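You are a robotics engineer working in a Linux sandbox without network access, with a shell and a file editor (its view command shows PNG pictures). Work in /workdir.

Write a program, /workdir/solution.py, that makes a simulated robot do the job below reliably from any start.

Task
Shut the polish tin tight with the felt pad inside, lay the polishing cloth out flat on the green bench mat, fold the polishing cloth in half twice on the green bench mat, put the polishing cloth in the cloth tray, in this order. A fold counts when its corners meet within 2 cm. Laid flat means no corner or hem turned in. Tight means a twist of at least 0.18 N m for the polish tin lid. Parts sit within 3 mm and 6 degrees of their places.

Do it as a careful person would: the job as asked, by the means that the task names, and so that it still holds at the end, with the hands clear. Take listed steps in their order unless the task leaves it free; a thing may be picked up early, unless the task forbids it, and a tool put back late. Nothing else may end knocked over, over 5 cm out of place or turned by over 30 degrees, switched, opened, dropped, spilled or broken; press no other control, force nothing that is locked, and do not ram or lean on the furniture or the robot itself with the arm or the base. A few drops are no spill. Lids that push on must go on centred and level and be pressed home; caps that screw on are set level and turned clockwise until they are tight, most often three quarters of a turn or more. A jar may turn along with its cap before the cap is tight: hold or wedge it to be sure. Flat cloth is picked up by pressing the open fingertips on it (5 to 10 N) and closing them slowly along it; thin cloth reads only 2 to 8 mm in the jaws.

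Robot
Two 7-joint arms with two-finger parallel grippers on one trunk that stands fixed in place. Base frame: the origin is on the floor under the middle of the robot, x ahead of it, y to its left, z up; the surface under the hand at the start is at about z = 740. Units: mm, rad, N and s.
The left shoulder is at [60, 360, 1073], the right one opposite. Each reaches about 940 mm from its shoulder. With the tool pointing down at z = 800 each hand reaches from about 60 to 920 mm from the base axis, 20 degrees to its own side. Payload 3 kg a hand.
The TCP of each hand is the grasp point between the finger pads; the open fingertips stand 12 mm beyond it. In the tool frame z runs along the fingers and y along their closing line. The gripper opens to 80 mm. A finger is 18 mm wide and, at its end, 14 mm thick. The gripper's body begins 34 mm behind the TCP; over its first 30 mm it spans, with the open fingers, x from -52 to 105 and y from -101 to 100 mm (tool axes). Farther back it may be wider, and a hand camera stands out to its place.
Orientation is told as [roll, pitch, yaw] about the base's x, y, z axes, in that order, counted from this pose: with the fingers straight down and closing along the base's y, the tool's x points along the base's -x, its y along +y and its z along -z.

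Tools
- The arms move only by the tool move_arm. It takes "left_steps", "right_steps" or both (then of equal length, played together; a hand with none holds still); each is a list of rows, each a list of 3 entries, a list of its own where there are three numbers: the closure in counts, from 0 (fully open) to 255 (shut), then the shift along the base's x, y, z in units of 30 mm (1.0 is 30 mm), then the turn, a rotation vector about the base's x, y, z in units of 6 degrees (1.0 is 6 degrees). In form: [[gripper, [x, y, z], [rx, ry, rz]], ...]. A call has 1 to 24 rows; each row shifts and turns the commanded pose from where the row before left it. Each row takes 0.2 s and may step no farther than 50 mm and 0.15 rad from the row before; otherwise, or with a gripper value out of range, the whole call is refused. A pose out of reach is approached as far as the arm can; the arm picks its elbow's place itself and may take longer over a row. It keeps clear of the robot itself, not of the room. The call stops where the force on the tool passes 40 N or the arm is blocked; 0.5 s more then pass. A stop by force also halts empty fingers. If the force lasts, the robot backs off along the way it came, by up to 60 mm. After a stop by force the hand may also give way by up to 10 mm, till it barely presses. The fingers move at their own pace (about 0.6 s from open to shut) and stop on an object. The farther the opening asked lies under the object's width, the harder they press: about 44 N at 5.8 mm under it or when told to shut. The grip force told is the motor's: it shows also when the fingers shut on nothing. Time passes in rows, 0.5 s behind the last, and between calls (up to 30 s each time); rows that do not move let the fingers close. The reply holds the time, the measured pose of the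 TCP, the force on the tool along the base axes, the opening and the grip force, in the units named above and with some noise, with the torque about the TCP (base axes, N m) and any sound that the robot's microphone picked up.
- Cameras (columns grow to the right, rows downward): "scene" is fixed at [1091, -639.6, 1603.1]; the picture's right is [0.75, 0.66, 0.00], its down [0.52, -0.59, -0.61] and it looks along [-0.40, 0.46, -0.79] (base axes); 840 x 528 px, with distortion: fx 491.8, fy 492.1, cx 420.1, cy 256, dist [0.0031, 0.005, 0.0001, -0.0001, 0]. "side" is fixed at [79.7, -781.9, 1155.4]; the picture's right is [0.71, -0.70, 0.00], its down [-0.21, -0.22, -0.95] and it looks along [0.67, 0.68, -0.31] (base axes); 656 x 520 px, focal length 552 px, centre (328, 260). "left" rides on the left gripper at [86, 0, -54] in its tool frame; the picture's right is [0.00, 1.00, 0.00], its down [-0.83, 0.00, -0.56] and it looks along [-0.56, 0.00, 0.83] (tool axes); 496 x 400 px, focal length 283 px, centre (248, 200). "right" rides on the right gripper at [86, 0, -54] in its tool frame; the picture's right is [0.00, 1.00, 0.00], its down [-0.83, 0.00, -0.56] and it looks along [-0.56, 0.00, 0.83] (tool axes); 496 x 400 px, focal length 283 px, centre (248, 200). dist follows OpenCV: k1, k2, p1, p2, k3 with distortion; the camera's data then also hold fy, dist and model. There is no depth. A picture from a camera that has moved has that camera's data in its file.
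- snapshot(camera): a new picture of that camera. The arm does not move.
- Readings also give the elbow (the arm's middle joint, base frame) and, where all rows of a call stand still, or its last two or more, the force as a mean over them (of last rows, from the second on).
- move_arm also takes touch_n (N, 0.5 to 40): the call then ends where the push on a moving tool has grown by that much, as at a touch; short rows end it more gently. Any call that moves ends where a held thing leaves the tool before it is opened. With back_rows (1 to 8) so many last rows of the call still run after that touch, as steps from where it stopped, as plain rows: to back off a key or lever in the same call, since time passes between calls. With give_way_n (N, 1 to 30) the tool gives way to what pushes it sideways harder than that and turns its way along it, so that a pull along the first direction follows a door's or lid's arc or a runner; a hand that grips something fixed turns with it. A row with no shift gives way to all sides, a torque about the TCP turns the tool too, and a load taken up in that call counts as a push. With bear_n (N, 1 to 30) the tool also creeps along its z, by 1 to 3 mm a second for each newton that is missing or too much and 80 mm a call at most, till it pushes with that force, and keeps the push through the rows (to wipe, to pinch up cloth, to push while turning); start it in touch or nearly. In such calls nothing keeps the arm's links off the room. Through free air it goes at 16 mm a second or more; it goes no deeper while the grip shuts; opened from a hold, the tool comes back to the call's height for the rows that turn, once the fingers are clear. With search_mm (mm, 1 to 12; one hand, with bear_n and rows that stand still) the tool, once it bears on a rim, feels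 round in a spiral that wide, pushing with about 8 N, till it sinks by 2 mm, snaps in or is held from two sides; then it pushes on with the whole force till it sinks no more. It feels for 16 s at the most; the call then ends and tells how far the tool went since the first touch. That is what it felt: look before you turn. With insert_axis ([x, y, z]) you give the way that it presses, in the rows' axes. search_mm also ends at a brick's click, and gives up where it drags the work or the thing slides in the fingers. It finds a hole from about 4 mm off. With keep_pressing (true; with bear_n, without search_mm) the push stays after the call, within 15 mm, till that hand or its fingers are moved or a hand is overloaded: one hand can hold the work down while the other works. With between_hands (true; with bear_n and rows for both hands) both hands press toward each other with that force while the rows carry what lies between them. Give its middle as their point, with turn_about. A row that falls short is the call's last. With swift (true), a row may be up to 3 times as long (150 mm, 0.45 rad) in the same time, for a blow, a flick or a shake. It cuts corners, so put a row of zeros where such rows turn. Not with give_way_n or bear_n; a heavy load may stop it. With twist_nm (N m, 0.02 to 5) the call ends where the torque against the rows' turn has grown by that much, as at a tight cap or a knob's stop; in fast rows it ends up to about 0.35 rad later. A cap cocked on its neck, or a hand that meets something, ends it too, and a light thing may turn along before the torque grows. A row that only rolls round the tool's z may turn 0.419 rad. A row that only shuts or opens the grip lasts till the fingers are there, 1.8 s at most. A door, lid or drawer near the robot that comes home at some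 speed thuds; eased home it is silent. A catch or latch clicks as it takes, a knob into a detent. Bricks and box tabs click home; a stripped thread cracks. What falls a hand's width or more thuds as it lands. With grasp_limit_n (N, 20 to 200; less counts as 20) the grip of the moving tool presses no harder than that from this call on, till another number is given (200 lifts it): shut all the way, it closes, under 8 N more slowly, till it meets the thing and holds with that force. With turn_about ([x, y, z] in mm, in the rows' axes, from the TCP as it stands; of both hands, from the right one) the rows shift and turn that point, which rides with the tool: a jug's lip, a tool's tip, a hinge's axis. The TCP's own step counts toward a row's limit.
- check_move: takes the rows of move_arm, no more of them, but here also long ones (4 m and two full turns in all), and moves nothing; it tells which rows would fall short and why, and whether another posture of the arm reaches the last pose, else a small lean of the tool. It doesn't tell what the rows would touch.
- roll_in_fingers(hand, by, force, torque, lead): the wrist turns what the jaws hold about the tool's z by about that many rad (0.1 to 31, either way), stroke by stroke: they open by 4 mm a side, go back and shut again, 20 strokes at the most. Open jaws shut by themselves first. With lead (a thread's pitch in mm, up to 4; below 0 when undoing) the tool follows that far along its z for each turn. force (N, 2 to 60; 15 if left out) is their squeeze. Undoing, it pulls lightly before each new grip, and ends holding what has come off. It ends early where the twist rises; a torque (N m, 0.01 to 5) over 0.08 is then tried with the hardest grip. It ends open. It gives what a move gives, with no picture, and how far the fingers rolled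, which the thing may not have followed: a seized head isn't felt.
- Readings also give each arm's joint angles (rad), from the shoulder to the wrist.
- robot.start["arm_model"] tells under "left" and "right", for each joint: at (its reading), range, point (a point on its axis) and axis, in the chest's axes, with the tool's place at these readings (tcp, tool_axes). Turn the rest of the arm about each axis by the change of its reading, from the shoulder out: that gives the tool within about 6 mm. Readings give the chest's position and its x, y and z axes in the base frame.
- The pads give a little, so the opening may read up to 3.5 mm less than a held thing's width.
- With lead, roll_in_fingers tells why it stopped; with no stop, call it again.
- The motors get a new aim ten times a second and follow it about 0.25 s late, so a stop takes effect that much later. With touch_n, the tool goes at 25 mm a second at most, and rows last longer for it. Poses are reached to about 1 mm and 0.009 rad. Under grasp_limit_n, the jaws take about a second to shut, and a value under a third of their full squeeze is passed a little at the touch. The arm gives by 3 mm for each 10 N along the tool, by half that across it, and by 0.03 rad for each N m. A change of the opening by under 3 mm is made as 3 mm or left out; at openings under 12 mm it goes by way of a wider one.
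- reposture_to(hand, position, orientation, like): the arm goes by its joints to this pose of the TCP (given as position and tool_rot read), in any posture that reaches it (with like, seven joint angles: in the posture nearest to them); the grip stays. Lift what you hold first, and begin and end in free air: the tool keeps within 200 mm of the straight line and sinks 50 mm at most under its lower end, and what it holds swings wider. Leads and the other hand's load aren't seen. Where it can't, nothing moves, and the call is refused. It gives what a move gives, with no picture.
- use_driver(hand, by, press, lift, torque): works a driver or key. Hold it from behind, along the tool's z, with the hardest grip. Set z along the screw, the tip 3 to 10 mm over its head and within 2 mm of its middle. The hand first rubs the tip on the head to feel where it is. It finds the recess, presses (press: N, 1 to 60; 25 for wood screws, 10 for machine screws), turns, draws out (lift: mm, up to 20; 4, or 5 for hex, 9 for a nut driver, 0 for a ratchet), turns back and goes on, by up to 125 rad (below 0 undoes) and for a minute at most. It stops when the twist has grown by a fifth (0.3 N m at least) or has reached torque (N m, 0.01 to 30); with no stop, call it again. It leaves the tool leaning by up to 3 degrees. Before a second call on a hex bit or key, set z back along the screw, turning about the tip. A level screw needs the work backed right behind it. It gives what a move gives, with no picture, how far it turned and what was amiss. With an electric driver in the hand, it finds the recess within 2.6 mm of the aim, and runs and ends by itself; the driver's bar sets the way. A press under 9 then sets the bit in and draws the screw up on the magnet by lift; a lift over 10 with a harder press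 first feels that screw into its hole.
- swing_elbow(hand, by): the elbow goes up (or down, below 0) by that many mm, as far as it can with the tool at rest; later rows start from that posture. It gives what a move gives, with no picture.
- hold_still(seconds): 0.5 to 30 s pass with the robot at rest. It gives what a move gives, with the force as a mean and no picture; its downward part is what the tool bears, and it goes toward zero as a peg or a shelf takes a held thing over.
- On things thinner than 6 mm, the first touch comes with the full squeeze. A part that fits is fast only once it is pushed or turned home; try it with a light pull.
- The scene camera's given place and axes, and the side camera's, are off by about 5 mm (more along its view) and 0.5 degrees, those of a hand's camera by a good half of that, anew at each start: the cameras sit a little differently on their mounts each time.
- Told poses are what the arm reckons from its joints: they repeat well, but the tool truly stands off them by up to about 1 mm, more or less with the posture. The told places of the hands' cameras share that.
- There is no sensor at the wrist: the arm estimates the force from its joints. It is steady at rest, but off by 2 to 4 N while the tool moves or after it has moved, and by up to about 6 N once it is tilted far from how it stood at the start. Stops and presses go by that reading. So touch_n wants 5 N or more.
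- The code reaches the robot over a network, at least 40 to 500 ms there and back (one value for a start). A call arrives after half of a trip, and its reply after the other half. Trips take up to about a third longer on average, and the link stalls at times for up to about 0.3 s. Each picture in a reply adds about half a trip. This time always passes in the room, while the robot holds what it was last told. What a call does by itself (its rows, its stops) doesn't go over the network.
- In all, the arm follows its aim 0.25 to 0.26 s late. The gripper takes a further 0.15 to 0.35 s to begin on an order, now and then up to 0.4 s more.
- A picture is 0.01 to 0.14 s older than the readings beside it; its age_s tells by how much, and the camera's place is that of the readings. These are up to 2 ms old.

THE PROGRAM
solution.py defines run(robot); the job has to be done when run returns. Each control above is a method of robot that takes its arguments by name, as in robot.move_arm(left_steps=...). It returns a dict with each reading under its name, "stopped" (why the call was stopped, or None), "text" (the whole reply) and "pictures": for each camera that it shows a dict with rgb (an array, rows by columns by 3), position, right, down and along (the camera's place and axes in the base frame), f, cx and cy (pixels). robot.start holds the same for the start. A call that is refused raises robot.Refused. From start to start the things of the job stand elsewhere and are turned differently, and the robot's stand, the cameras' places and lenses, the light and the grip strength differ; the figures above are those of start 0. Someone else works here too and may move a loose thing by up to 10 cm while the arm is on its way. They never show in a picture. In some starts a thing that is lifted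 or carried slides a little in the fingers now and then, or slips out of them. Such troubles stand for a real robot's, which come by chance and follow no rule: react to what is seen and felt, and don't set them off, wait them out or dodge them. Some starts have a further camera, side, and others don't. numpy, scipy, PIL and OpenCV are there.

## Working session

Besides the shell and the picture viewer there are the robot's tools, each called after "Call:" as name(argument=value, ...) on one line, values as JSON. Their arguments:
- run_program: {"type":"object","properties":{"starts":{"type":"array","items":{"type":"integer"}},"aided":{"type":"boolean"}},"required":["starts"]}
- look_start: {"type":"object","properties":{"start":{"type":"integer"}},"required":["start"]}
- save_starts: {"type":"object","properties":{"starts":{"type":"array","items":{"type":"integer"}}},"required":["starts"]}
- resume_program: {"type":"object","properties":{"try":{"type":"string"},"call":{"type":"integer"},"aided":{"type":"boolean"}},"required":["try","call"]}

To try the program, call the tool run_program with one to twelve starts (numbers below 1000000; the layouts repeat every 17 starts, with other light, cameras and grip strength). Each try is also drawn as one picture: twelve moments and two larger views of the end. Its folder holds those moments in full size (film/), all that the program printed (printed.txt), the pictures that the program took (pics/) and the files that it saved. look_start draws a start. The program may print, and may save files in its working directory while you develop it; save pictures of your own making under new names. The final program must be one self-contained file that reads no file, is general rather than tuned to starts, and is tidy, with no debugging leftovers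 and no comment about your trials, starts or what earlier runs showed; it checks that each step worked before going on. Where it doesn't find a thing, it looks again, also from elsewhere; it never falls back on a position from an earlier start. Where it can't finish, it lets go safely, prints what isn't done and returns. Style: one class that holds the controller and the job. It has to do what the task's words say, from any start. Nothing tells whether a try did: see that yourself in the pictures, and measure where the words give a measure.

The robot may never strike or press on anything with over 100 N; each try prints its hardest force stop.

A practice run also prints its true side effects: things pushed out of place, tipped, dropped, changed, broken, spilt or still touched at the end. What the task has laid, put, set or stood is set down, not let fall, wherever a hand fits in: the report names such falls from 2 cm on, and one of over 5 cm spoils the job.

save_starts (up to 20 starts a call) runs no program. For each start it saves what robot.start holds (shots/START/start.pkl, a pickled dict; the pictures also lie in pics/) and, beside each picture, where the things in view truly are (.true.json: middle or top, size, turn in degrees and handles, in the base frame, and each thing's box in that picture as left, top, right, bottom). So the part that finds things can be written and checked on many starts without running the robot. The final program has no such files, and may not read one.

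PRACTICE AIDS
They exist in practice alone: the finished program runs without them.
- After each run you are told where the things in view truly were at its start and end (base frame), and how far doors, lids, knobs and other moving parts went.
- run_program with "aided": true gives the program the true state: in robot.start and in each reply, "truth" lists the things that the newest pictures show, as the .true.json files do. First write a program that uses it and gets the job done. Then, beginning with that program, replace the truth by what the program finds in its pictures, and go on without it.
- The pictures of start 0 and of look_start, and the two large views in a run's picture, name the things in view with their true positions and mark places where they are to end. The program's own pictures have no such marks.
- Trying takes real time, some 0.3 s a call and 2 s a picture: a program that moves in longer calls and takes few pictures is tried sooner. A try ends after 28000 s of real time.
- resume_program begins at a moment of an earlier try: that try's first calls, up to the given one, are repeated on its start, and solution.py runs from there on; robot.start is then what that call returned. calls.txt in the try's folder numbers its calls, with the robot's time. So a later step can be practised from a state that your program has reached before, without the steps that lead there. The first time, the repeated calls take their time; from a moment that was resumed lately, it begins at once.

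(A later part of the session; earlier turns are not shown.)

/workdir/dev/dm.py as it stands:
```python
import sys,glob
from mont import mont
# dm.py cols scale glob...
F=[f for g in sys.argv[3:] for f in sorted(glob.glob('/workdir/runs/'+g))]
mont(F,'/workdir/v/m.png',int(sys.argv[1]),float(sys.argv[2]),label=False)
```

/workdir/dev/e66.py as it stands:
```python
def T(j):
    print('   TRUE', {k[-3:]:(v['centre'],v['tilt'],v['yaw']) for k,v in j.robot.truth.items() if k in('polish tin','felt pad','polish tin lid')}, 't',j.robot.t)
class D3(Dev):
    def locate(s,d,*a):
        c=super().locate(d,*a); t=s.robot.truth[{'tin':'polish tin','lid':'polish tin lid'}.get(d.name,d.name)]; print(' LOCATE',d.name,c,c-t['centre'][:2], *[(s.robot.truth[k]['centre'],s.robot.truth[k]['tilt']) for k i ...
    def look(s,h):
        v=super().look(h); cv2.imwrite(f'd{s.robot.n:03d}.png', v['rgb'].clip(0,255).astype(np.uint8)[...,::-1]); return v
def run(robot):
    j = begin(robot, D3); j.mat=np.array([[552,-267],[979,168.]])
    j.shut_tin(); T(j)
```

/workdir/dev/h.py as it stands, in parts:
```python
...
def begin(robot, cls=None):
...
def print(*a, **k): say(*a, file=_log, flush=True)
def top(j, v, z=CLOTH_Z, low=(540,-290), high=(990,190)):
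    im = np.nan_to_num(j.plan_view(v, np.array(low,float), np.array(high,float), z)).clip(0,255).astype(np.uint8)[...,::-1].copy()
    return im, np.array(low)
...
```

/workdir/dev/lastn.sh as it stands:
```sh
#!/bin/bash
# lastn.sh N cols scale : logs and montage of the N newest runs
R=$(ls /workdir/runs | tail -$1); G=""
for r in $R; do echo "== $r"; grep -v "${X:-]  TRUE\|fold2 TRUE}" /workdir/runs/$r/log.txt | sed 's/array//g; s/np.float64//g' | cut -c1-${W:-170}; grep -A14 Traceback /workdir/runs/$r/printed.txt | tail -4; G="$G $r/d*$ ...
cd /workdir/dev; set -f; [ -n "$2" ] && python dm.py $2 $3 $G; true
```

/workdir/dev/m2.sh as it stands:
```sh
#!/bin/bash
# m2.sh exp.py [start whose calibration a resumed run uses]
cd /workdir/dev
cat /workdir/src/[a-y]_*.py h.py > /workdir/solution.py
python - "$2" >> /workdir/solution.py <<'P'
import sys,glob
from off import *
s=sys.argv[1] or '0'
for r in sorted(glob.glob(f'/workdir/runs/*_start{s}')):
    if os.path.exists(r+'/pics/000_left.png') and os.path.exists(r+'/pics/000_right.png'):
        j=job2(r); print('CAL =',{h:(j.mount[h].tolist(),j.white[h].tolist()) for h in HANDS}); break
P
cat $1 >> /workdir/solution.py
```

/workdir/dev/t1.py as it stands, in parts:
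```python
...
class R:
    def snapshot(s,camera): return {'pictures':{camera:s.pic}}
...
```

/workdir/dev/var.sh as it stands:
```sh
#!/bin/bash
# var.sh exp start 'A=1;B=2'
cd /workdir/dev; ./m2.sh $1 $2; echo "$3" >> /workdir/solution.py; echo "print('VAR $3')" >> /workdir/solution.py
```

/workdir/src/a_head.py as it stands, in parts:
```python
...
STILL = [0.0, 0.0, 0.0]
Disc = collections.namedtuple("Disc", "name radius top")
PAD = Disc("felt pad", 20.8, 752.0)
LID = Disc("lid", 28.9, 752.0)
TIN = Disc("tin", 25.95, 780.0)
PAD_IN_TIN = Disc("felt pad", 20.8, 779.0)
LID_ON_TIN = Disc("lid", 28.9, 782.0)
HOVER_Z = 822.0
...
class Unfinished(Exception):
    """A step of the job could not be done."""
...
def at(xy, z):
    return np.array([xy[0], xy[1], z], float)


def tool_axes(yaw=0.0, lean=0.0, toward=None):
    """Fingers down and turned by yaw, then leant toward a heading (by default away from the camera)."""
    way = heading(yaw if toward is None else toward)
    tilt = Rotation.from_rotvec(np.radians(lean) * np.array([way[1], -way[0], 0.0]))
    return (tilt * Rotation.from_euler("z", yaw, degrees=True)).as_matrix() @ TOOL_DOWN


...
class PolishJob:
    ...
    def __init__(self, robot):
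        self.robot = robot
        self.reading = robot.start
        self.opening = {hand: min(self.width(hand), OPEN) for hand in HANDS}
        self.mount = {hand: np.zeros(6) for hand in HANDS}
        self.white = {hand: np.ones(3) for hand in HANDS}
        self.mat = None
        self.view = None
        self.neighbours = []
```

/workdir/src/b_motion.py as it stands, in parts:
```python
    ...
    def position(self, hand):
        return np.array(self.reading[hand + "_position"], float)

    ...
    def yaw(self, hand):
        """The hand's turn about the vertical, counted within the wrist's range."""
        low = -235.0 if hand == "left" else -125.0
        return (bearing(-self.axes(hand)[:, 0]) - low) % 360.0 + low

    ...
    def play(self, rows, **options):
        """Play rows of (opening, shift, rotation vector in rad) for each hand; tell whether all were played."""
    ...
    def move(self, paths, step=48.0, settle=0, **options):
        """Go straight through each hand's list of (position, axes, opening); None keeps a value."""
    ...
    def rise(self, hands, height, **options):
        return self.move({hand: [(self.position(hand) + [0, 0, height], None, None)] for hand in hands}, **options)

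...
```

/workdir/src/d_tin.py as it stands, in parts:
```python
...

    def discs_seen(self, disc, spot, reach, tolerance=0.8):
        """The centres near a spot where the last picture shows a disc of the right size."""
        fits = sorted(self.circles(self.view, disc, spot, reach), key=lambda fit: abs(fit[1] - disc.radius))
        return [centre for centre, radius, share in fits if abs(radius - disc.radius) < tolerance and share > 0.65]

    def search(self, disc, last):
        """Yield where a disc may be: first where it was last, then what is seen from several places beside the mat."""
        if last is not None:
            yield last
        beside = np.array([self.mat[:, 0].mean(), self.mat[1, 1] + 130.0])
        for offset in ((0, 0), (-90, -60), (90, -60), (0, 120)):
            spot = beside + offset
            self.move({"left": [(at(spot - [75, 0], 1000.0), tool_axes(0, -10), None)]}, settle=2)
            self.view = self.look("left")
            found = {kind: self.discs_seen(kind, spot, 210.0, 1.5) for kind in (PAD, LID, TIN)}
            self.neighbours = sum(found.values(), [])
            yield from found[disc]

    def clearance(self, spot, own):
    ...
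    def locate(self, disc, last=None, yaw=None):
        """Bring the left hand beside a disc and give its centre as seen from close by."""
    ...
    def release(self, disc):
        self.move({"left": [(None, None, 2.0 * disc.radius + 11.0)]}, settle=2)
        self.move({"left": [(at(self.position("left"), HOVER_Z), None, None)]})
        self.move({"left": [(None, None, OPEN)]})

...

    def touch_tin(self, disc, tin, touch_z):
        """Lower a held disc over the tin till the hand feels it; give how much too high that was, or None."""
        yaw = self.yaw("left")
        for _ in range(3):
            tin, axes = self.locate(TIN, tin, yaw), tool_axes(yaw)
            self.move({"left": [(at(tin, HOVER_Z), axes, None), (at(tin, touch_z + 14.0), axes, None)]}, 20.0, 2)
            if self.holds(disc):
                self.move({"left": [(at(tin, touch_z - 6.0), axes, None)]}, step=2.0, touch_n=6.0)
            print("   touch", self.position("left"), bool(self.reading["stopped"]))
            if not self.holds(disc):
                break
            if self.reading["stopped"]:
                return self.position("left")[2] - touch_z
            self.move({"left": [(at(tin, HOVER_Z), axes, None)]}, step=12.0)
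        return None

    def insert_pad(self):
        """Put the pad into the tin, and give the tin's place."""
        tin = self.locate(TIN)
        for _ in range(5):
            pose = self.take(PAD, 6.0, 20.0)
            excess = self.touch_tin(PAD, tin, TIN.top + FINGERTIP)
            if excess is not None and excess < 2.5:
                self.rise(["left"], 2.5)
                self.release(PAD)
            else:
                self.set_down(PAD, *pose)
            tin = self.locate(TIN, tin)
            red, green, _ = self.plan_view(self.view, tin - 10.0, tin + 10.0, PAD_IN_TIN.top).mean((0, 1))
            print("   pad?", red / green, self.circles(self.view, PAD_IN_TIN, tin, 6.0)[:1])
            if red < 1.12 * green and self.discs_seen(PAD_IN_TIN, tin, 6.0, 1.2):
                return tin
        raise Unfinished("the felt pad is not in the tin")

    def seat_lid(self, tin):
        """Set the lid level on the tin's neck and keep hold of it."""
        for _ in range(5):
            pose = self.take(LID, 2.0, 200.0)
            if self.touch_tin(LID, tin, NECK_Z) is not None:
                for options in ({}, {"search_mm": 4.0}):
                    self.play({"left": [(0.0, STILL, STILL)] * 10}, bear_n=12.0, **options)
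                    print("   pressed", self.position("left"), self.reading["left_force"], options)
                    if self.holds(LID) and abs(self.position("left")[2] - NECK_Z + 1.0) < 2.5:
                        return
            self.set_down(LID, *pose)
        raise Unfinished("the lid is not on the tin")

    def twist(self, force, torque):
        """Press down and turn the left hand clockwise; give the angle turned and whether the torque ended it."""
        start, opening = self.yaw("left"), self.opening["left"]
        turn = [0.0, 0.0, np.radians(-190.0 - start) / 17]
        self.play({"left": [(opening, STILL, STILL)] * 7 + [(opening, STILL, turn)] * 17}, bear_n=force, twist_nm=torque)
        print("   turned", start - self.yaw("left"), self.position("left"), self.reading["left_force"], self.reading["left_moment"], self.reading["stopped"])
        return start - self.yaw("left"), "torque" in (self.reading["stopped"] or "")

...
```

Call:
run_program(starts=[0,9,3], aided=true)

```text
start 0: the program ran to its end; ended at 82 s after 48 calls; force stops 0; side effects: none; picture: runs/101_start0/film.png
truly, at the start (base frame, mm): polish tin middle [675.0, 250.0, 760.0], turned -78.0 degrees; felt pad middle [795.0, 379.0, 746.0], turned -65.0 degrees; polish tin lid middle [816.0, 239.0, 746.0], turned -101.0 degrees; polishing cloth middle [765.0, -29.0, 759.0], its own corners [[660.0, 30.0, 745.0], [696.0, -147.0, 745.0], [853.0, -97.0, 745.0], [822.0, 87.0, 745.0]], 33% lying open; green bench mat top [765.0, -50.0, 744.0], turned -90.0 degrees; cloth tray top [765.0, -415.0, 744.0], turned -90.0 degrees; cloth tray middle [765.0, -415.0, 755.0], turned -90.0 degrees
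truly, at the end (base frame, mm): polish tin middle [679.0, 250.0, 760.0], turned -120.0 degrees; felt pad middle [679.0, 250.0, 773.0], turned -107.0 degrees; polish tin lid middle [679.0, 250.0, 776.0], turned -149.0 degrees; polishing cloth middle [765.0, -29.0, 759.0], its own corners [[660.0, 30.0, 745.0], [696.0, -147.0, 745.0], [853.0, -97.0, 745.0], [822.0, 87.0, 745.0]], 33% lying open; green bench mat top [765.0, -50.0, 744.0], turned -90.0 degrees; cloth tray top [765.0, -415.0, 744.0], turned -90.0 degrees; cloth tray middle [765.0, -415.0, 755.0], turned -90.0 degrees

start 9: the program ran to its end; ended at 96 s after 63 calls; force stops 0; side effects: none; picture: runs/101_start9/film.png
truly, at the start (base frame, mm): polish tin middle [662.0, 237.0, 760.0], turned -115.0 degrees; felt pad middle [740.0, 241.0, 746.0], turned -95.0 degrees; polish tin lid middle [840.0, 257.0, 746.0], turned -87.0 degrees; polishing cloth middle [765.0, -29.0, 759.0], its own corners [[660.0, 30.0, 745.0], [696.0, -147.0, 745.0], [853.0, -96.0, 745.0], [822.0, 88.0, 745.0]], 33% lying open; green bench mat top [765.0, -50.0, 744.0], turned -90.0 degrees; cloth tray top [765.0, -415.0, 744.0], turned -90.0 degrees; cloth tray middle [765.0, -415.0, 755.0], turned -90.0 degrees; scrap tray middle [735.0, 890.0, 757.0], turned -90.0 degrees
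truly, at the end (base frame, mm): polish tin middle [666.0, 237.0, 760.0], turned -117.0 degrees; felt pad middle [668.0, 238.0, 773.0], turned -97.0 degrees; polish tin lid middle [666.0, 237.0, 776.0], turned -47.0 degrees; polishing cloth middle [765.0, -29.0, 759.0], its own corners [[660.0, 30.0, 745.0], [696.0, -147.0, 745.0], [853.0, -96.0, 745.0], [822.0, 88.0, 745.0]], 33% lying open; green bench mat top [765.0, -50.0, 744.0], turned -90.0 degrees; cloth tray top [765.0, -415.0, 744.0], turned -90.0 degrees; cloth tray middle [765.0, -415.0, 755.0], turned -90.0 degrees

start 3: the program ran to its end; ended at 106 s after 53 calls; force stops 0; side effects: none; picture: runs/101_start3/film.png
truly, at the start (base frame, mm): polish tin middle [674.0, 214.0, 760.0], turned -89.0 degrees; felt pad middle [747.0, 285.0, 746.0], turned -83.0 degrees; polish tin lid middle [827.0, 219.0, 746.0], turned -91.0 degrees; polishing cloth middle [765.0, -29.0, 759.0], its own corners [[660.0, 30.0, 745.0], [696.0, -147.0, 745.0], [853.0, -96.0, 745.0], [822.0, 88.0, 745.0]], 33% lying open; green bench mat top [765.0, -50.0, 744.0], turned -90.0 degrees; cloth tray top [765.0, -415.0, 744.0], turned -90.0 degrees; cloth tray middle [765.0, -415.0, 755.0], turned -90.0 degrees
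truly, at the end (base frame, mm): polish tin middle [681.0, 206.0, 760.0], turned -93.0 degrees; felt pad middle [681.0, 208.0, 773.0], turned -86.0 degrees; polish tin lid middle [681.0, 206.0, 776.0], turned -104.0 degrees; polishing cloth middle [765.0, -29.0, 759.0], its own corners [[660.0, 30.0, 745.0], [696.0, -147.0, 745.0], [853.0, -96.0, 745.0], [822.0, 88.0, 745.0]], 33% lying open; green bench mat top [765.0, -50.0, 744.0], turned -90.0 degrees; cloth tray top [765.0, -415.0, 744.0], turned -90.0 degrees; cloth tray middle [765.0, -415.0, 755.0], turned -90.0 degrees
```

```bash
cd /workdir; X='stop=\|LOCATE\|pad?' W=160 dev/lastn.sh 3
```

```text
== 101_start0
VAR X=1
   gripped 40.9 0 [-0.5 -0.3 -1.9]
   touch [675.  251.4 792.5] True
   gripped 56.9 0 [-0.   0.7 -0.1]
   touch [677.1 250.7 787. ] True
   pressed [677.4 250.6 786.9] [-0.9, 0.5, 11.3] {}
   turned 190.1180137437109 [677.7 250.6 784.7] [-1.6, 0.1, 9.2] [0.1, -0.26, 0.14] None
   turned 218.01044104727822 [682.  249.6 794.2] [0.2, -0.3, 3.5] [0.08, -0.06, 0.08] stopped in row 21 (left hand): the torque grew by the amount asked; the co
   total 408.1284547909891
   shut [(([680. , 249.7]), (28.273755864348377), (0.9722222222222222))]
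   TRUE {'tin': ([679.0, 250.0, 760.0], 0, -120.0), 'pad': ([679.0, 250.0, 773.0], 0, -107.0), 'lid': ([679.0, 250.0, 776.0], 0, -149.0)} t 81.9
== 101_start3
VAR X=1
   gripped 40.6 0 [-0.4 -1.4 -0.8]
   touch [673.6 216.5 791.5] True
   gripped 57.3 0 [-0.8  0.5 -0.2]
   touch [675.2 214.3 791.2] True
   pressed [676.4 214.6 790.1] [-4.0, 2.6, 11.6] {}
   pressed [675.6 208.2 786.2] [2.1, 2.7, 6.2] {'search_mm': 4.0}
   turned 7.73493023426613 [675.5 208.3 785.8] [1.4, 0.3, -2.1] [0.03, 0.17, 0.14] stopped in row 10 (left hand): the torque grew by the amount asked; the comma
   turned 280.64534537438095 [677.8 206.5 794. ] [-4.5, 2.9, 32.6] [-0.01, 0.08, 0.09] None
   turned 82.10485204224696 [681.6 206.9 793.8] [2.9, -0.2, 2.2] [-0.1, 0.16, 0.16] stopped in row 13 (left hand): the torque grew by the amount asked; the comm
   total 370.485127650894
   shut [(([680.3, 205.9]), (28.46864112417911), (0.9861111111111112))]
   TRUE {'tin': ([681.0, 206.0, 760.0], 0, -93.0), 'pad': ([681.0, 208.0, 773.0], 0, -86.0), 'lid': ([681.0, 206.0, 776.0], 0, -104.0)} t 106.1
== 101_start9
VAR X=1
   gripped 40.5 0 [ 0.3 -0.3  0.2]
   touch [662.7 237.4 792.7] True
   gripped 57.1 3 [0.6 0.2 0.2]
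   gripped 57.1 0 [ 0.3 -0.5  0.3]
   touch [664.2 237.  792.5] True
   pressed [664.8 236.9 787.4] [0.1, -0.8, 10.1] {}
   turned 189.7742390666324 [664.6 237.6 785.3] [2.1, 0.0, 9.8] [0.11, 0.14, 0.07] None
   turned 125.99341914926802 [667.2 237.1 795. ] [1.7, -0.9, 4.1] [-0.04, 0.36, 0.03] stopped in row 16 (left hand): the torque grew by the amount asked; the co
   total 315.7676582159004
   shut [(([667.2, 237.1]), (28.634613732735072), (0.9861111111111112))]
   TRUE {'tin': ([666.0, 237.0, 760.0], 0, -117.0), 'pad': ([668.0, 238.0, 773.0], 0, -97.0), 'lid': ([666.0, 237.0, 776.0], 0, -47.0)} t 96.3
```

```bash
cd /workdir; tail -3 runs/101_start9/calls.txt; cat > dev/e67.py <<'E'
def run(robot):
    j = begin(robot, Dev); j.mat=np.array([[552,-267],[979,168.]])
    def T():
        j.robot.snapshot(camera='left'); t=j.robot.truth; return t['polish tin']['yaw'], t['polish tin lid']['yaw']-t['polish tin']['yaw'], t['polish tin']['centre']
    tin=np.array(T()[2][:2])+[1,0]
    def rows(n,d): return [(34.,STILL,STILL)]*7+[(34.,STILL,[0,0,-np.radians(d)])]*n
    for d in (2,7):
      for thr in (0.04,0.08,0.12):
        j.move({'left':[(at(tin,810),tool_axes(0),34.),(None,tool_axes(30),34.)]},settle=2)
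        j.play({'left':rows(10,d)},twist_nm=thr); print('air',d,thr,bool(j.reading['stopped']),round(j.yaw('left')))
    j.move({'left':[(at(tin,810),tool_axes(60),34.),(at(tin,797),None,34.)]},settle=2)
    j.play({'left':rows(12,6)},bear_n=30); print(j.reading['left_moment'],j.reading['left_force']); j.rise(['left'],25); print(T())
    for thr in (0.2,0.24,0.28,0.32,0.36):
        tin=np.array(T()[2][:2])+[1,0]
        j.move({'left':[(at(tin,810),tool_axes(0),34.),(None,tool_axes(30),34.),(at(tin,797),None,34.)]},settle=2)
        j.play({'left':rows(12,2)},bear_n=30,twist_nm=thr); print('press',thr,bool(j.reading['stopped']),round(j.yaw('left')),j.reading['left_moment'],j.reading['left_force']); j.rise(['left'],25); print(T())
E
dev/var.sh e67.py 9 'X=1'
```

```text
61 94.2 s move_arm
62 96.3 s move_arm
63 96.4 s snapshot
```

Call:
resume_program(try="101_start9", call=63, aided=true)

```text
start 9: the program ran to its end; ended at 180 s after 42 calls; force stops 0; side effects: none; picture: runs/102_start9/film.png
truly, at the start (base frame, mm): polish tin middle [662.0, 237.0, 760.0], turned -115.0 degrees; felt pad middle [740.0, 241.0, 746.0], turned -95.0 degrees; polish tin lid middle [840.0, 257.0, 746.0], turned -87.0 degrees; polishing cloth middle [765.0, -29.0, 759.0], its own corners [[660.0, 30.0, 745.0], [696.0, -147.0, 745.0], [853.0, -96.0, 745.0], [822.0, 88.0, 745.0]], 33% lying open; green bench mat top [765.0, -50.0, 744.0], turned -90.0 degrees; cloth tray top [765.0, -415.0, 744.0], turned -90.0 degrees; cloth tray middle [765.0, -415.0, 755.0], turned -90.0 degrees; scrap tray middle [735.0, 890.0, 757.0], turned -90.0 degrees
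truly, at the end (base frame, mm): polish tin middle [690.0, 235.0, 760.0], turned 162.0 degrees; felt pad middle [691.0, 234.0, 773.0], turned -179.0 degrees; polish tin lid middle [690.0, 235.0, 776.0], turned -179.0 degrees; polishing cloth middle [765.0, -29.0, 759.0], its own corners [[660.0, 30.0, 745.0], [696.0, -147.0, 745.0], [853.0, -96.0, 745.0], [822.0, 88.0, 745.0]], 33% lying open; green bench mat top [765.0, -50.0, 744.0], turned -90.0 degrees; cloth tray top [765.0, -415.0, 744.0], turned -90.0 degrees; cloth tray middle [765.0, -415.0, 755.0], turned -90.0 degrees
```

```bash
cd /workdir; X='stop=\|LOCATE\|pad?' W=160 dev/lastn.sh 1
```

```text
== 102_start9
VAR X=1
air 2 0.04 False 10
air 2 0.08 False 10
air 2 0.12 True 22
air 7 0.04 False -40
air 7 0.08 False -40
air 7 0.12 False -40
[-0.01, 0.18, 0.2] [-0.2, -1.2, 28.2]
(-140.0, 21.0, [672.0, 237.0, 760.0])
press 0.2 True 25 [0.22, 0.2, 0.1] [0.0, -2.0, 3.8]
(-144.0, 21.0, [675.0, 237.0, 760.0])
press 0.24 True 28 [-0.03, 0.26, -0.02] [1.3, 0.4, 3.8]
(-147.0, 21.0, [678.0, 237.0, 760.0])
press 0.28 False 7 [0.06, 0.19, 0.09] [-0.9, -0.9, 29.9]
(-169.0, 20.0, [681.0, 237.0, 760.0])
press 0.32 True 23 [0.13, 0.27, -0.03] [-1.3, 1.1, 5.8]
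(-176.0, 20.0, [685.0, 236.0, 760.0])
press 0.36 False 7 [0.09, 0.36, 0.19] [-0.1, -0.2, 30.6]
(162.0, -341.0, [690.0, 235.0, 760.0])
```

```bash
cd /workdir; cat > dev/e67.py <<'E'
def run(robot):
    j = begin(robot, Dev); j.mat=np.array([[552,-267],[979,168.]])
    def T():
        j.robot.snapshot(camera='left'); t=j.robot.truth; return t['polish tin']['yaw'], (t['polish tin lid']['yaw']-t['polish tin']['yaw'])%360, t['polish tin']['centre']
    def rows(n,d): return [(34.,STILL,STILL)]*7+[(34.,STILL,[0,0,-np.radians(d)])]*n
    def over(y=30):
        tin=np.array(T()[2][:2])+[1,0]
        j.move({'left':[(at(tin,810),tool_axes(y-30),34.),(None,tool_axes(y),34.),(at(tin,797),None,34.)]},settle=2)
    over(60); j.play({'left':rows(12,6)},bear_n=30); j.rise(['left'],25)
    for sgn in (1,-1):
        over(0); j.play({'left':rows(0,0)+[(34.,[0,sgn*2.,0],STILL)]*12},bear_n=30); print('drag',sgn,j.reading['left_force'],j.position('left')); j.rise(['left'],25); print(T())
    for F,thrs in ((30,(0.2,0.23,0.26,0.29)),(15,(0.08,0.11,0.14,0.17))):
      for thr in thrs:
        res=[]
        for y in (-20,20,60):
            over(y); j.play({'left':rows(10,2)},bear_n=F,twist_nm=thr); res.append((bool(j.reading['stopped']),round(y-j.yaw('left')),j.reading['left_moment'][2])); j.rise(['left'],25)
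        print(F,thr,res)
    print(T())
E
dev/var.sh e67.py 9 'X=1'
```

```text
(no output)
```

Call:
resume_program(try="101_start9", call=63, aided=true)

```text
start 9: the program ran to its end; ended at 293 s after 111 calls; force stops 0; side effects: none; picture: runs/103_start9/film.png
truly, at the start (base frame, mm): polish tin middle [662.0, 237.0, 760.0], turned -115.0 degrees; felt pad middle [740.0, 241.0, 746.0], turned -95.0 degrees; polish tin lid middle [840.0, 257.0, 746.0], turned -87.0 degrees; polishing cloth middle [765.0, -29.0, 759.0], its own corners [[660.0, 30.0, 745.0], [696.0, -147.0, 745.0], [853.0, -96.0, 745.0], [822.0, 88.0, 745.0]], 33% lying open; green bench mat top [765.0, -50.0, 744.0], turned -90.0 degrees; cloth tray top [765.0, -415.0, 744.0], turned -90.0 degrees; cloth tray middle [765.0, -415.0, 755.0], turned -90.0 degrees; scrap tray middle [735.0, 890.0, 757.0], turned -90.0 degrees
truly, at the end (base frame, mm): polish tin middle [744.0, 224.0, 760.0], turned 79.0 degrees; polish tin lid middle [744.0, 224.0, 776.0], turned 98.0 degrees; polishing cloth middle [765.0, -29.0, 759.0], its own corners [[660.0, 30.0, 745.0], [696.0, -147.0, 745.0], [853.0, -96.0, 745.0], [822.0, 88.0, 745.0]], 33% lying open; green bench mat top [765.0, -50.0, 744.0], turned -90.0 degrees; cloth tray top [765.0, -415.0, 744.0], turned -90.0 degrees; cloth tray middle [765.0, -415.0, 755.0], turned -90.0 degrees
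```

```bash
cd /workdir; X='stop=\|LOCATE\|pad?' W=160 dev/lastn.sh 1
```

```text
== 103_start9
VAR X=1
drag 1 [1.4, -11.4, 30.7] [677.  253.8 794.3]
(-140.0, 21.0, [674.0, 255.0, 760.0])
drag -1 [-0.1, 10.5, 28.6] [679.7 234.4 794.2]
(-140.0, 21.0, [678.0, 235.0, 760.0])
30 0.2 [(True, 1, 0.08), (True, 4, -0.02), (True, 5, 0.12)]
30 0.23 [(True, 10, 0.08), (True, 5, -0.03), (True, 2, 0.11)]
30 0.26 [(True, 5, 0.05), (True, 5, -0.16), (True, 2, 0.07)]
30 0.29 [(True, 4, 0.01), (False, 19, 0.34), (True, 2, -0.09)]
15 0.08 [(True, 13, 0.07), (True, 1, 0.12), (True, 2, 0.08)]
15 0.11 [(True, 7, -0.1), (True, 8, 0.13), (True, 1, -0.04)]
15 0.14 [(True, 2, 0.12), (True, 1, 0.02), (True, 4, -0.09)]
15 0.17 [(True, 9, 0.07), (True, 1, 0.05), (False, 20, -0.04)]
(79.0, 19.0, [744.0, 224.0, 760.0])
```

```bash
cd /workdir; python - <<'E'
s=open('src/d_tin.py').read()
a=s.index('    def twist(')
s=s[:a]+'''    def twist(self, angle, force, torque):
        """Press down and turn the left hand clockwise; give the angle turned and whether the torque ended it."""
        start, opening = self.yaw("left"), self.opening["left"]
        turn = [0.0, 0.0, -np.radians(angle) / 17]
        self.play({"left": [(opening, STILL, STILL)] * 7 + [(opening, STILL, turn)] * 17},
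                  bear_n=force, twist_nm=torque)
        print("   turned", round(start - self.yaw("left")), self.position("left"), bool(self.reading["stopped"]))
        return start - self.yaw("left"), "torque" in (self.reading["stopped"] or "")

    def screw_lid(self):
        """Start the held lid on its thread, then turn it tight with the fingertips pressed on its top.

        Pressed down with 30 N the tin bears about 0.3 N m before it turns along. The torque reading is rough,
        so the lid counts as tight only when it has stopped three strokes running.
        """
        total, _ = self.twist(self.yaw("left") + 190.0, 10.0, 0.2)
        self.tin = self.position("left")[:2]
        self.rise(["left"], 0.3 * max(self.reading["left_force"][2], 0.0))
        self.release(LID)
        self.move({"left": [(None, tool_axes(self.yaw("left") / 2), None)]})
        stops = 0
        for _ in range(12):
            self.tin = self.locate(LID_ON_TIN, self.tin, 0.0)
            if stops == 3:
                print("   total", total)
                return total > 280.0
            self.move({"left": [(at(self.tin, 812.0), tool_axes(), 34.0), (at(self.tin, 798.0), None, None)]}, settle=2)
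            angle, stopped = self.twist(34.0 if stops else 120.0, 30.0, 0.22)
            total, stops = total + angle, stops + 1 if stopped else 0
            self.rise(["left"], 30.0)
        return False

    def shut_tin(self):
        self.insert_pad()
        self.seat_lid()
        if not self.screw_lid():
            raise Unfinished("the lid is not tight")

'''
s=s.replace('''            yield from found[disc]
''','''            yield from self.discs_seen(disc, spot, 210.0, 1.5)
''').replace('''            found = {kind: self.discs_seen(kind, spot, 210.0, 1.5) for kind in (PAD, LID, TIN)}
            self.neighbours = sum(found.values(), [])
''','''            self.neighbours = self.discs_seen(PAD, spot, 210.0, 1.5) + self.discs_seen(LID, spot, 210.0, 1.5)
''')
s=s.replace('''        return [centre for centre, radius, share in fits if abs(radius - disc.radius) < tolerance and share > 0.65]
''','''        return [centre for centre, radius, share in fits if abs(radius - disc.radius) < tolerance and share > 0.65
                and (disc not in (PAD, LID) or self.tin is None or np.linalg.norm(centre - self.tin) > 40.0)]
''').replace("reach, tolerance=0.8):","reach, tolerance=1.1):")
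s=s.replace("self.neighbours = self.discs_seen(PAD, spot, 210.0, 1.5) + self.discs_seen(LID, spot, 210.0, 1.5)","self.neighbours = self.discs_seen(PAD, spot, 210.0, 1.5) + self.discs_seen(TIN, spot, 210.0, 1.5)")
s=s.replace("def touch_tin(self, disc, tin, touch_z):","def touch_tin(self, disc, touch_z):").replace('''            tin, axes = self.locate(TIN, tin, yaw), tool_axes(yaw)
''','''            tin, axes = self.locate(TIN, self.tin, yaw), tool_axes(yaw)
            self.tin = tin
''')
s=s.replace('''        """Put the pad into the tin, and give the tin's place."""
        tin = self.locate(TIN)
''','''        self.tin = self.locate(TIN)
''').replace("self.touch_tin(PAD, tin, ","self.touch_tin(PAD, ").replace("            tin = self.locate(TIN, tin)\n","            tin = self.tin = self.locate(TIN, self.tin)\n").replace('''self.discs_seen(PAD_IN_TIN, tin, 6.0, 1.2):
                return tin''','''self.discs_seen(PAD_IN_TIN, tin, 6.0):
                return''').replace("def seat_lid(self, tin):","def seat_lid(self):").replace("self.touch_tin(LID, tin, ","self.touch_tin(LID, ")
open('src/d_tin.py','w').write(s)
s=open('src/a_head.py').read()
s=s.replace('        self.view = None\n','        self.tin = None\n        self.view = None\n').replace('LID_ON_TIN = Disc("lid", 28.9, 782.0)','LID_ON_TIN = Disc("lidded tin", 28.5, 783.0)')
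open('src/a_head.py','w').write(s)
s=open('dev/e66.py').read()
s=s.replace("'lid':'polish tin lid'}","'lid':'polish tin lid','lidded tin':'polish tin lid'}").replace("    j.shut_tin(); T(j)","    t=j.robot.truth; r0=t['polish tin lid']['yaw']-t['polish tin']['yaw']; j.shut_tin(); T(j)")
open('dev/e66.py','w').write(s)
E
dev/var.sh e66.py 0 'X=1'
```

```text
(no output)
```

Call:
run_program(starts=[1,2,4,5,6,7], aided=true)

```text
start 1: the program crashed; ended at 104 s after 62 calls; force stops 0; side effects: polish pad is still touched; picture: runs/104_start1/film.png
truly, at the start (base frame, mm): polish tin middle [687.0, 235.0, 760.0], turned -112.0 degrees; felt pad middle [807.0, 321.0, 746.0], turned -122.0 degrees; polish tin lid middle [805.0, 237.0, 746.0], turned -76.0 degrees; polishing cloth middle [765.0, -29.0, 759.0], its own corners [[660.0, 30.0, 745.0], [696.0, -147.0, 745.0], [853.0, -96.0, 745.0], [822.0, 88.0, 745.0]], 33% lying open; green bench mat top [765.0, -50.0, 744.0], turned -90.0 degrees; cloth tray top [765.0, -415.0, 744.0], turned -90.0 degrees
truly, at the end (base frame, mm): polish tin middle [687.0, 235.0, 760.0], turned -112.0 degrees; felt pad middle [794.0, 301.0, 810.0], turned -134.0 degrees; polish tin lid middle [805.0, 237.0, 746.0], turned -76.0 degrees; polishing cloth middle [765.0, -29.0, 759.0], its own corners [[660.0, 30.0, 745.0], [696.0, -147.0, 745.0], [853.0, -96.0, 745.0], [822.0, 88.0, 745.0]], 33% lying open; green bench mat top [765.0, -50.0, 744.0], turned -90.0 degrees; cloth tray top [765.0, -415.0, 744.0], turned -90.0 degrees
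Traceback (most recent call last):
  File "solution.py", line 852, in run
    t=j.robot.truth; r0=t['polish tin lid']['yaw']-t['polish tin']['yaw']; j.shut_tin(); T(j)
                                                                           ~~~~~~~~~~^^
  File "solution.py", line 442, in shut_tin
    self.insert_pad()
    ~~~~~~~~~~~~~~~^^
  File "solution.py", line 383, in insert_pad
    excess = self.touch_tin(PAD, TIN.top + FINGERTIP)
  File "solution.py", line 366, in touch_tin
    tin, axes = self.locate(TIN, self.tin, yaw), tool_axes(yaw)
                ~~~~~~~~~~~^^^^^^^^^^^^^^^^^^^^
  File "solution.py", line 847, in locate
    c=super().locate(d,*a); t=s.robot.truth[{'tin':'polish tin','lid':'polish tin lid','lidded tin':'polish tin lid'}.get(d.name,d.name)]; print(' LOCATE',d.name,c,c-t['centre'][:2], *[(s.robot.truth[k]['centre'],s.robot.truth[k]['tilt']) for k in ('felt pad','polish tin lid') if s.robot.truth[k]['centre'][2]>750]); return c
  File "solution.py", line 318, in locate
    raise Unfinished(f"the {disc.name} is not found")
<run_path>.Unfinished: the tin is not found

start 2: the program ran to its end; ended at 120 s after 64 calls; force stops 0; side effects: none; picture: runs/104_start2/film.png
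truly, at the start (base frame, mm): polish tin middle [633.0, 241.0, 760.0], turned -107.0 degrees; felt pad middle [719.0, 248.0, 746.0], turned -114.0 degrees; polish tin lid middle [827.0, 230.0, 746.0], turned -102.0 degrees; polishing cloth middle [765.0, -29.0, 759.0], its own corners [[660.0, 30.0, 745.0], [696.0, -147.0, 745.0], [853.0, -96.0, 745.0], [822.0, 88.0, 745.0]], 33% lying open; green bench mat top [765.0, -50.0, 744.0], turned -90.0 degrees; cloth tray top [765.0, -415.0, 744.0], turned -90.0 degrees; cloth tray middle [765.0, -415.0, 755.0], turned -90.0 degrees
truly, at the end (base frame, mm): polish tin middle [641.0, 236.0, 760.0], turned -131.0 degrees; felt pad middle [643.0, 235.0, 773.0], turned -138.0 degrees; polish tin lid middle [641.0, 236.0, 776.0], turned -133.0 degrees; polishing cloth middle [765.0, -29.0, 759.0], its own corners [[660.0, 30.0, 745.0], [696.0, -147.0, 745.0], [853.0, -96.0, 745.0], [822.0, 88.0, 745.0]], 33% lying open; green bench mat top [765.0, -50.0, 744.0], turned -90.0 degrees; cloth tray top [765.0, -415.0, 744.0], turned -90.0 degrees; cloth tray middle [765.0, -415.0, 755.0], turned -90.0 degrees

start 4: the program ran to its end; ended at 108 s after 63 calls; force stops 0; side effects: none; picture: runs/104_start4/film.png
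truly, at the start (base frame, mm): polish tin middle [658.0, 248.0, 760.0], turned -102.0 degrees; felt pad middle [732.0, 352.0, 746.0], turned -63.0 degrees; polish tin lid middle [756.0, 230.0, 746.0], turned -118.0 degrees; polishing cloth middle [765.0, -29.0, 759.0], its own corners [[660.0, 30.0, 745.0], [696.0, -147.0, 745.0], [853.0, -96.0, 745.0], [822.0, 88.0, 745.0]], 33% lying open; green bench mat top [765.0, -50.0, 744.0], turned -90.0 degrees; cloth tray top [765.0, -415.0, 744.0], turned -90.0 degrees; cloth tray middle [765.0, -415.0, 755.0], turned -90.0 degrees
truly, at the end (base frame, mm): polish tin middle [669.0, 243.0, 760.0], turned -150.0 degrees; felt pad middle [668.0, 242.0, 773.0], turned -111.0 degrees; polish tin lid middle [669.0, 243.0, 776.0], turned 161.0 degrees; polishing cloth middle [765.0, -29.0, 759.0], its own corners [[660.0, 30.0, 745.0], [696.0, -147.0, 745.0], [853.0, -96.0, 745.0], [822.0, 88.0, 745.0]], 33% lying open; green bench mat top [765.0, -50.0, 744.0], turned -90.0 degrees; cloth tray top [765.0, -415.0, 744.0], turned -90.0 degrees; cloth tray middle [765.0, -415.0, 755.0], turned -90.0 degrees

start 5: the program ran to its end; ended at 315 s after 148 calls; force stops 1, the hardest at 40 N; side effects: none; picture: runs/104_start5/film.png
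truly, at the start (base frame, mm): polish tin middle [634.0, 258.0, 760.0], turned -80.0 degrees; felt pad middle [857.0, 350.0, 746.0], turned -60.0 degrees; polish tin lid middle [848.0, 232.0, 746.0], turned -92.0 degrees; polishing cloth middle [765.0, -29.0, 759.0], its own corners [[660.0, 30.0, 745.0], [696.0, -147.0, 745.0], [853.0, -96.0, 745.0], [822.0, 88.0, 745.0]], 33% lying open; green bench mat top [765.0, -50.0, 744.0], turned -90.0 degrees; cloth tray top [765.0, -415.0, 744.0], turned -90.0 degrees; cloth tray middle [765.0, -415.0, 755.0], turned -90.0 degrees
truly, at the end (base frame, mm): polish tin middle [652.0, 255.0, 760.0], turned -92.0 degrees; felt pad middle [653.0, 255.0, 773.0], turned -63.0 degrees; polish tin lid middle [652.0, 255.0, 776.0], turned -110.0 degrees; polishing cloth middle [765.0, -29.0, 759.0], its own corners [[660.0, 30.0, 745.0], [696.0, -147.0, 745.0], [853.0, -96.0, 745.0], [822.0, 88.0, 745.0]], 33% lying open; green bench mat top [765.0, -50.0, 744.0], turned -90.0 degrees; cloth tray top [765.0, -415.0, 744.0], turned -90.0 degrees; cloth tray middle [765.0, -415.0, 755.0], turned -90.0 degrees

start 6: the program ran to its end; ended at 161 s after 96 calls; force stops 0; side effects: none; picture: runs/104_start6/film.png
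truly, at the start (base frame, mm): polish tin middle [665.0, 236.0, 760.0], turned -109.0 degrees; felt pad middle [769.0, 316.0, 746.0], turned -82.0 degrees; polish tin lid middle [804.0, 225.0, 746.0], turned -89.0 degrees; polishing cloth middle [765.0, -29.0, 759.0], its own corners [[660.0, 30.0, 745.0], [696.0, -147.0, 745.0], [853.0, -96.0, 745.0], [822.0, 88.0, 745.0]], 33% lying open; green bench mat top [765.0, -50.0, 744.0], turned -90.0 degrees; cloth tray top [765.0, -415.0, 744.0], turned -90.0 degrees; cloth tray middle [765.0, -415.0, 755.0], turned -90.0 degrees
truly, at the end (base frame, mm): polish tin middle [685.0, 231.0, 760.0], turned -132.0 degrees; felt pad middle [686.0, 232.0, 773.0], turned -111.0 degrees; polish tin lid middle [685.0, 231.0, 776.0], turned -120.0 degrees; polishing cloth middle [765.0, -29.0, 759.0], its own corners [[660.0, 30.0, 745.0], [696.0, -147.0, 745.0], [853.0, -96.0, 745.0], [822.0, 88.0, 745.0]], 33% lying open; green bench mat top [765.0, -50.0, 744.0], turned -90.0 degrees; cloth tray top [765.0, -415.0, 744.0], turned -90.0 degrees; cloth tray middle [765.0, -415.0, 755.0], turned -90.0 degrees

start 7: the program ran to its end; ended at 142 s after 78 calls; force stops 0; side effects: none; picture: runs/104_start7/film.png
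truly, at the start (base frame, mm): polish tin middle [677.0, 254.0, 760.0], turned -60.0 degrees; felt pad middle [742.0, 377.0, 746.0], turned -62.0 degrees; polish tin lid middle [825.0, 229.0, 746.0], turned -93.0 degrees; polishing cloth middle [765.0, -29.0, 759.0], its own corners [[660.0, 30.0, 745.0], [696.0, -147.0, 745.0], [853.0, -96.0, 745.0], [822.0, 88.0, 745.0]], 33% lying open; green bench mat top [765.0, -50.0, 744.0], turned -90.0 degrees; cloth tray top [765.0, -415.0, 744.0], turned -90.0 degrees; cloth tray middle [765.0, -415.0, 755.0], turned -90.0 degrees
truly, at the end (base frame, mm): polish tin middle [697.0, 252.0, 760.0], turned -89.0 degrees; felt pad middle [697.0, 252.0, 773.0], turned -90.0 degrees; polish tin lid middle [697.0, 252.0, 776.0], turned -129.0 degrees; polishing cloth middle [765.0, -29.0, 759.0], its own corners [[660.0, 30.0, 745.0], [696.0, -147.0, 745.0], [853.0, -96.0, 745.0], [822.0, 88.0, 745.0]], 33% lying open; green bench mat top [765.0, -50.0, 744.0], turned -90.0 degrees; cloth tray top [765.0, -415.0, 744.0], turned -90.0 degrees; cloth tray middle [765.0, -415.0, 755.0], turned -90.0 degrees
```

```bash
cd /workdir; cat > dev/tin.sh <<'E'
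#!/bin/bash
n=${1:-$(ls /workdir/runs | tail -1 | cut -c1-3)}
for r in /workdir/runs/${n}_*; do echo "$(basename $r): $(grep -E 'gripped|touch|pressed|turned|total|left the|pad\?|OOR' $r/log.txt | awk '/gripped/{printf "g%s/%s ",$2,$3} /   touch/{gsub(/]/,"");printf "t%s ",$(NF-1)} /pressed \[/{split($0,a,"]"); n=split(a[1],b," "); printf "p%s ",b[n]} /   turned/{printf "r%s%s ",$2,substr($NF,1,1)} /total/{printf "=%d ",$2} /left the/{printf "SLIP "} /OOR/{printf "OOR "} /pad\?/{printf "c%.2f ",$2}')"; grep -A14 Traceback $r/printed.txt | tail -1; done
E
chmod +x dev/tin.sh; dev/tin.sh
```

```text
104_start1: g40.7/0 SLIP t807. c1.21 g40.3/0 
    tin, axes = self.locate(TIN, self.tin, yaw), tool_axes(yaw)
104_start2: g40.6/0 t792.4 c1.04 g56.8/0 t791.4 p790. p787.2 r192F r120F r70T r5T r2T =389 
104_start4: g40.3/0 t792.7 c1.04 g57.0/0 t791.5 p788.5 r190F r120F r95T r14T r20T =438 
104_start5: g40.6/6 g40.9/0 t791.9 c1.03 g57.1/6 SLIP g57.1/2 g0.0/0 OOR g56.8/26 g56.8/0 t791.7 p789.3 p786.1 r35T r19T r34F r120F r120F r41T r1T r7T =377 
104_start6: g40.5/0 t792.5 c1.05 g0.0/0 OOR g57.0/18 g57.0/0 t790.4 p786. r189F r121F r29T r33F r8T r4T r1T =385 
104_start7: g40.4/0 t792.5 c1.04 g56.9/0 t787.4 p787.2 r190F r82T r34F r25T r34F r20T r4T r1T =390 
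```

```bash
cd /workdir; cut -c1-200 runs/104_start1/log.txt | grep -v "force on the tool ch"; echo; grep -B3 -A3 "left the\|OOR" runs/104_start5/log.txt | cut -c1-200; cd dev; python - <<'E'
import cv2,numpy as np,glob
L=sorted(glob.glob('../runs/104_start1/d*.png'))[-12:]
ims=[cv2.putText(cv2.imread(f),f[-8:-4],(5,20),0,0.7,(0,255,255)) for f in L]
cv2.imwrite('../v/m.png',cv2.resize(np.vstack([np.hstack(ims[i:i+4]) for i in (0,4,8)]),None,fx=0.7,fy=0.7,interpolation=cv2.INTER_AREA))
E
```

```text
VAR X=1
 LOCATE tin [686.5 235.6] [-0.5  0.6]
 LOCATE felt pad [806.2 321.4] [-0.8  0.4]
   gripped 40.7 0 [ 0.1 -0.5 -1.2]
  [19] stop=stopped in row 5 (left hand): the held thing left the tool;  ('l', [794.9, 289.5, 822.0], [0.2, -0.4, -1.0], 25.8) 
 LOCATE tin [686.1 235.6] [-0.9  0.6]
   touch [686.2 235.6 807. ] False
 LOCATE tin [686.5 235.6] [-0.5  0.6]
   pad? 1.2055713 [(array([681. , 231.3]), np.float64(20.501235231540594), np.float64(0.7638888888888888))]
 LOCATE felt pad [800.1 289.2] [-0.9  0.2]
   gripped 40.3 0 [-0.2  0.5 -0.2]

   pad? 1.0261322 [(array([634.6, 259. ]), np.float64(20.4664854138688), np.float64(1.0))]
 LOCATE lid [848.4 231.9] [ 0.4 -0.1] ([634.0, 259.0, 773.0], 0)
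   gripped 57.1 6 [-0.2 -0.2  0.3]
  [43] stop=stopped in row 5 (left hand): the held thing left the tool;  ('l', [847.8, 231.8, 804.9], [-0.1, 1.2, 1.2], 22.1) 
 LOCATE lid [835.2 234.1] [-0.8  0.1] ([634.0, 259.0, 773.0], 0)
  [52] stop=stopped in row 6 (left hand): the force on the tool passed i ('l', [834.7, 234.8, 752.0], [-2.1, 0.0, 1.4], 79.9) stops so far: 1, the hardest at 40 N
 LOCATE lid [836.1 234.1] [0.1 0.1] ([634.0, 259.0, 773.0], 0)
   gripped 57.1 2 [ 0.4  0.  -0.4]
 LOCATE lid [824.5 235.3] [-0.5  0.3] ([634.0, 259.0, 773.0], 0)
   gripped 0.0 0 [0.2 0.3 0.6]
  [81] stop=None ('l', [913.5, 277.9, 847.5], [1.3, 0.1, 0.7], 79.9) left hand OOR: row 7 (row 7: the arm is stretched; short by 47.0 mm and 0.07 rad) | stops so far: 1, the hardest at 40 N
 LOCATE lid [907.5 274.7] [-0.5 -0.3] ([634.0, 259.0, 773.0], 0)
   gripped 56.8 26 [-0.6  0.3 -2.3]
 LOCATE lid [839.7 361.9] [-0.3 -0.1] ([634.0, 259.0, 773.0], 0)
```

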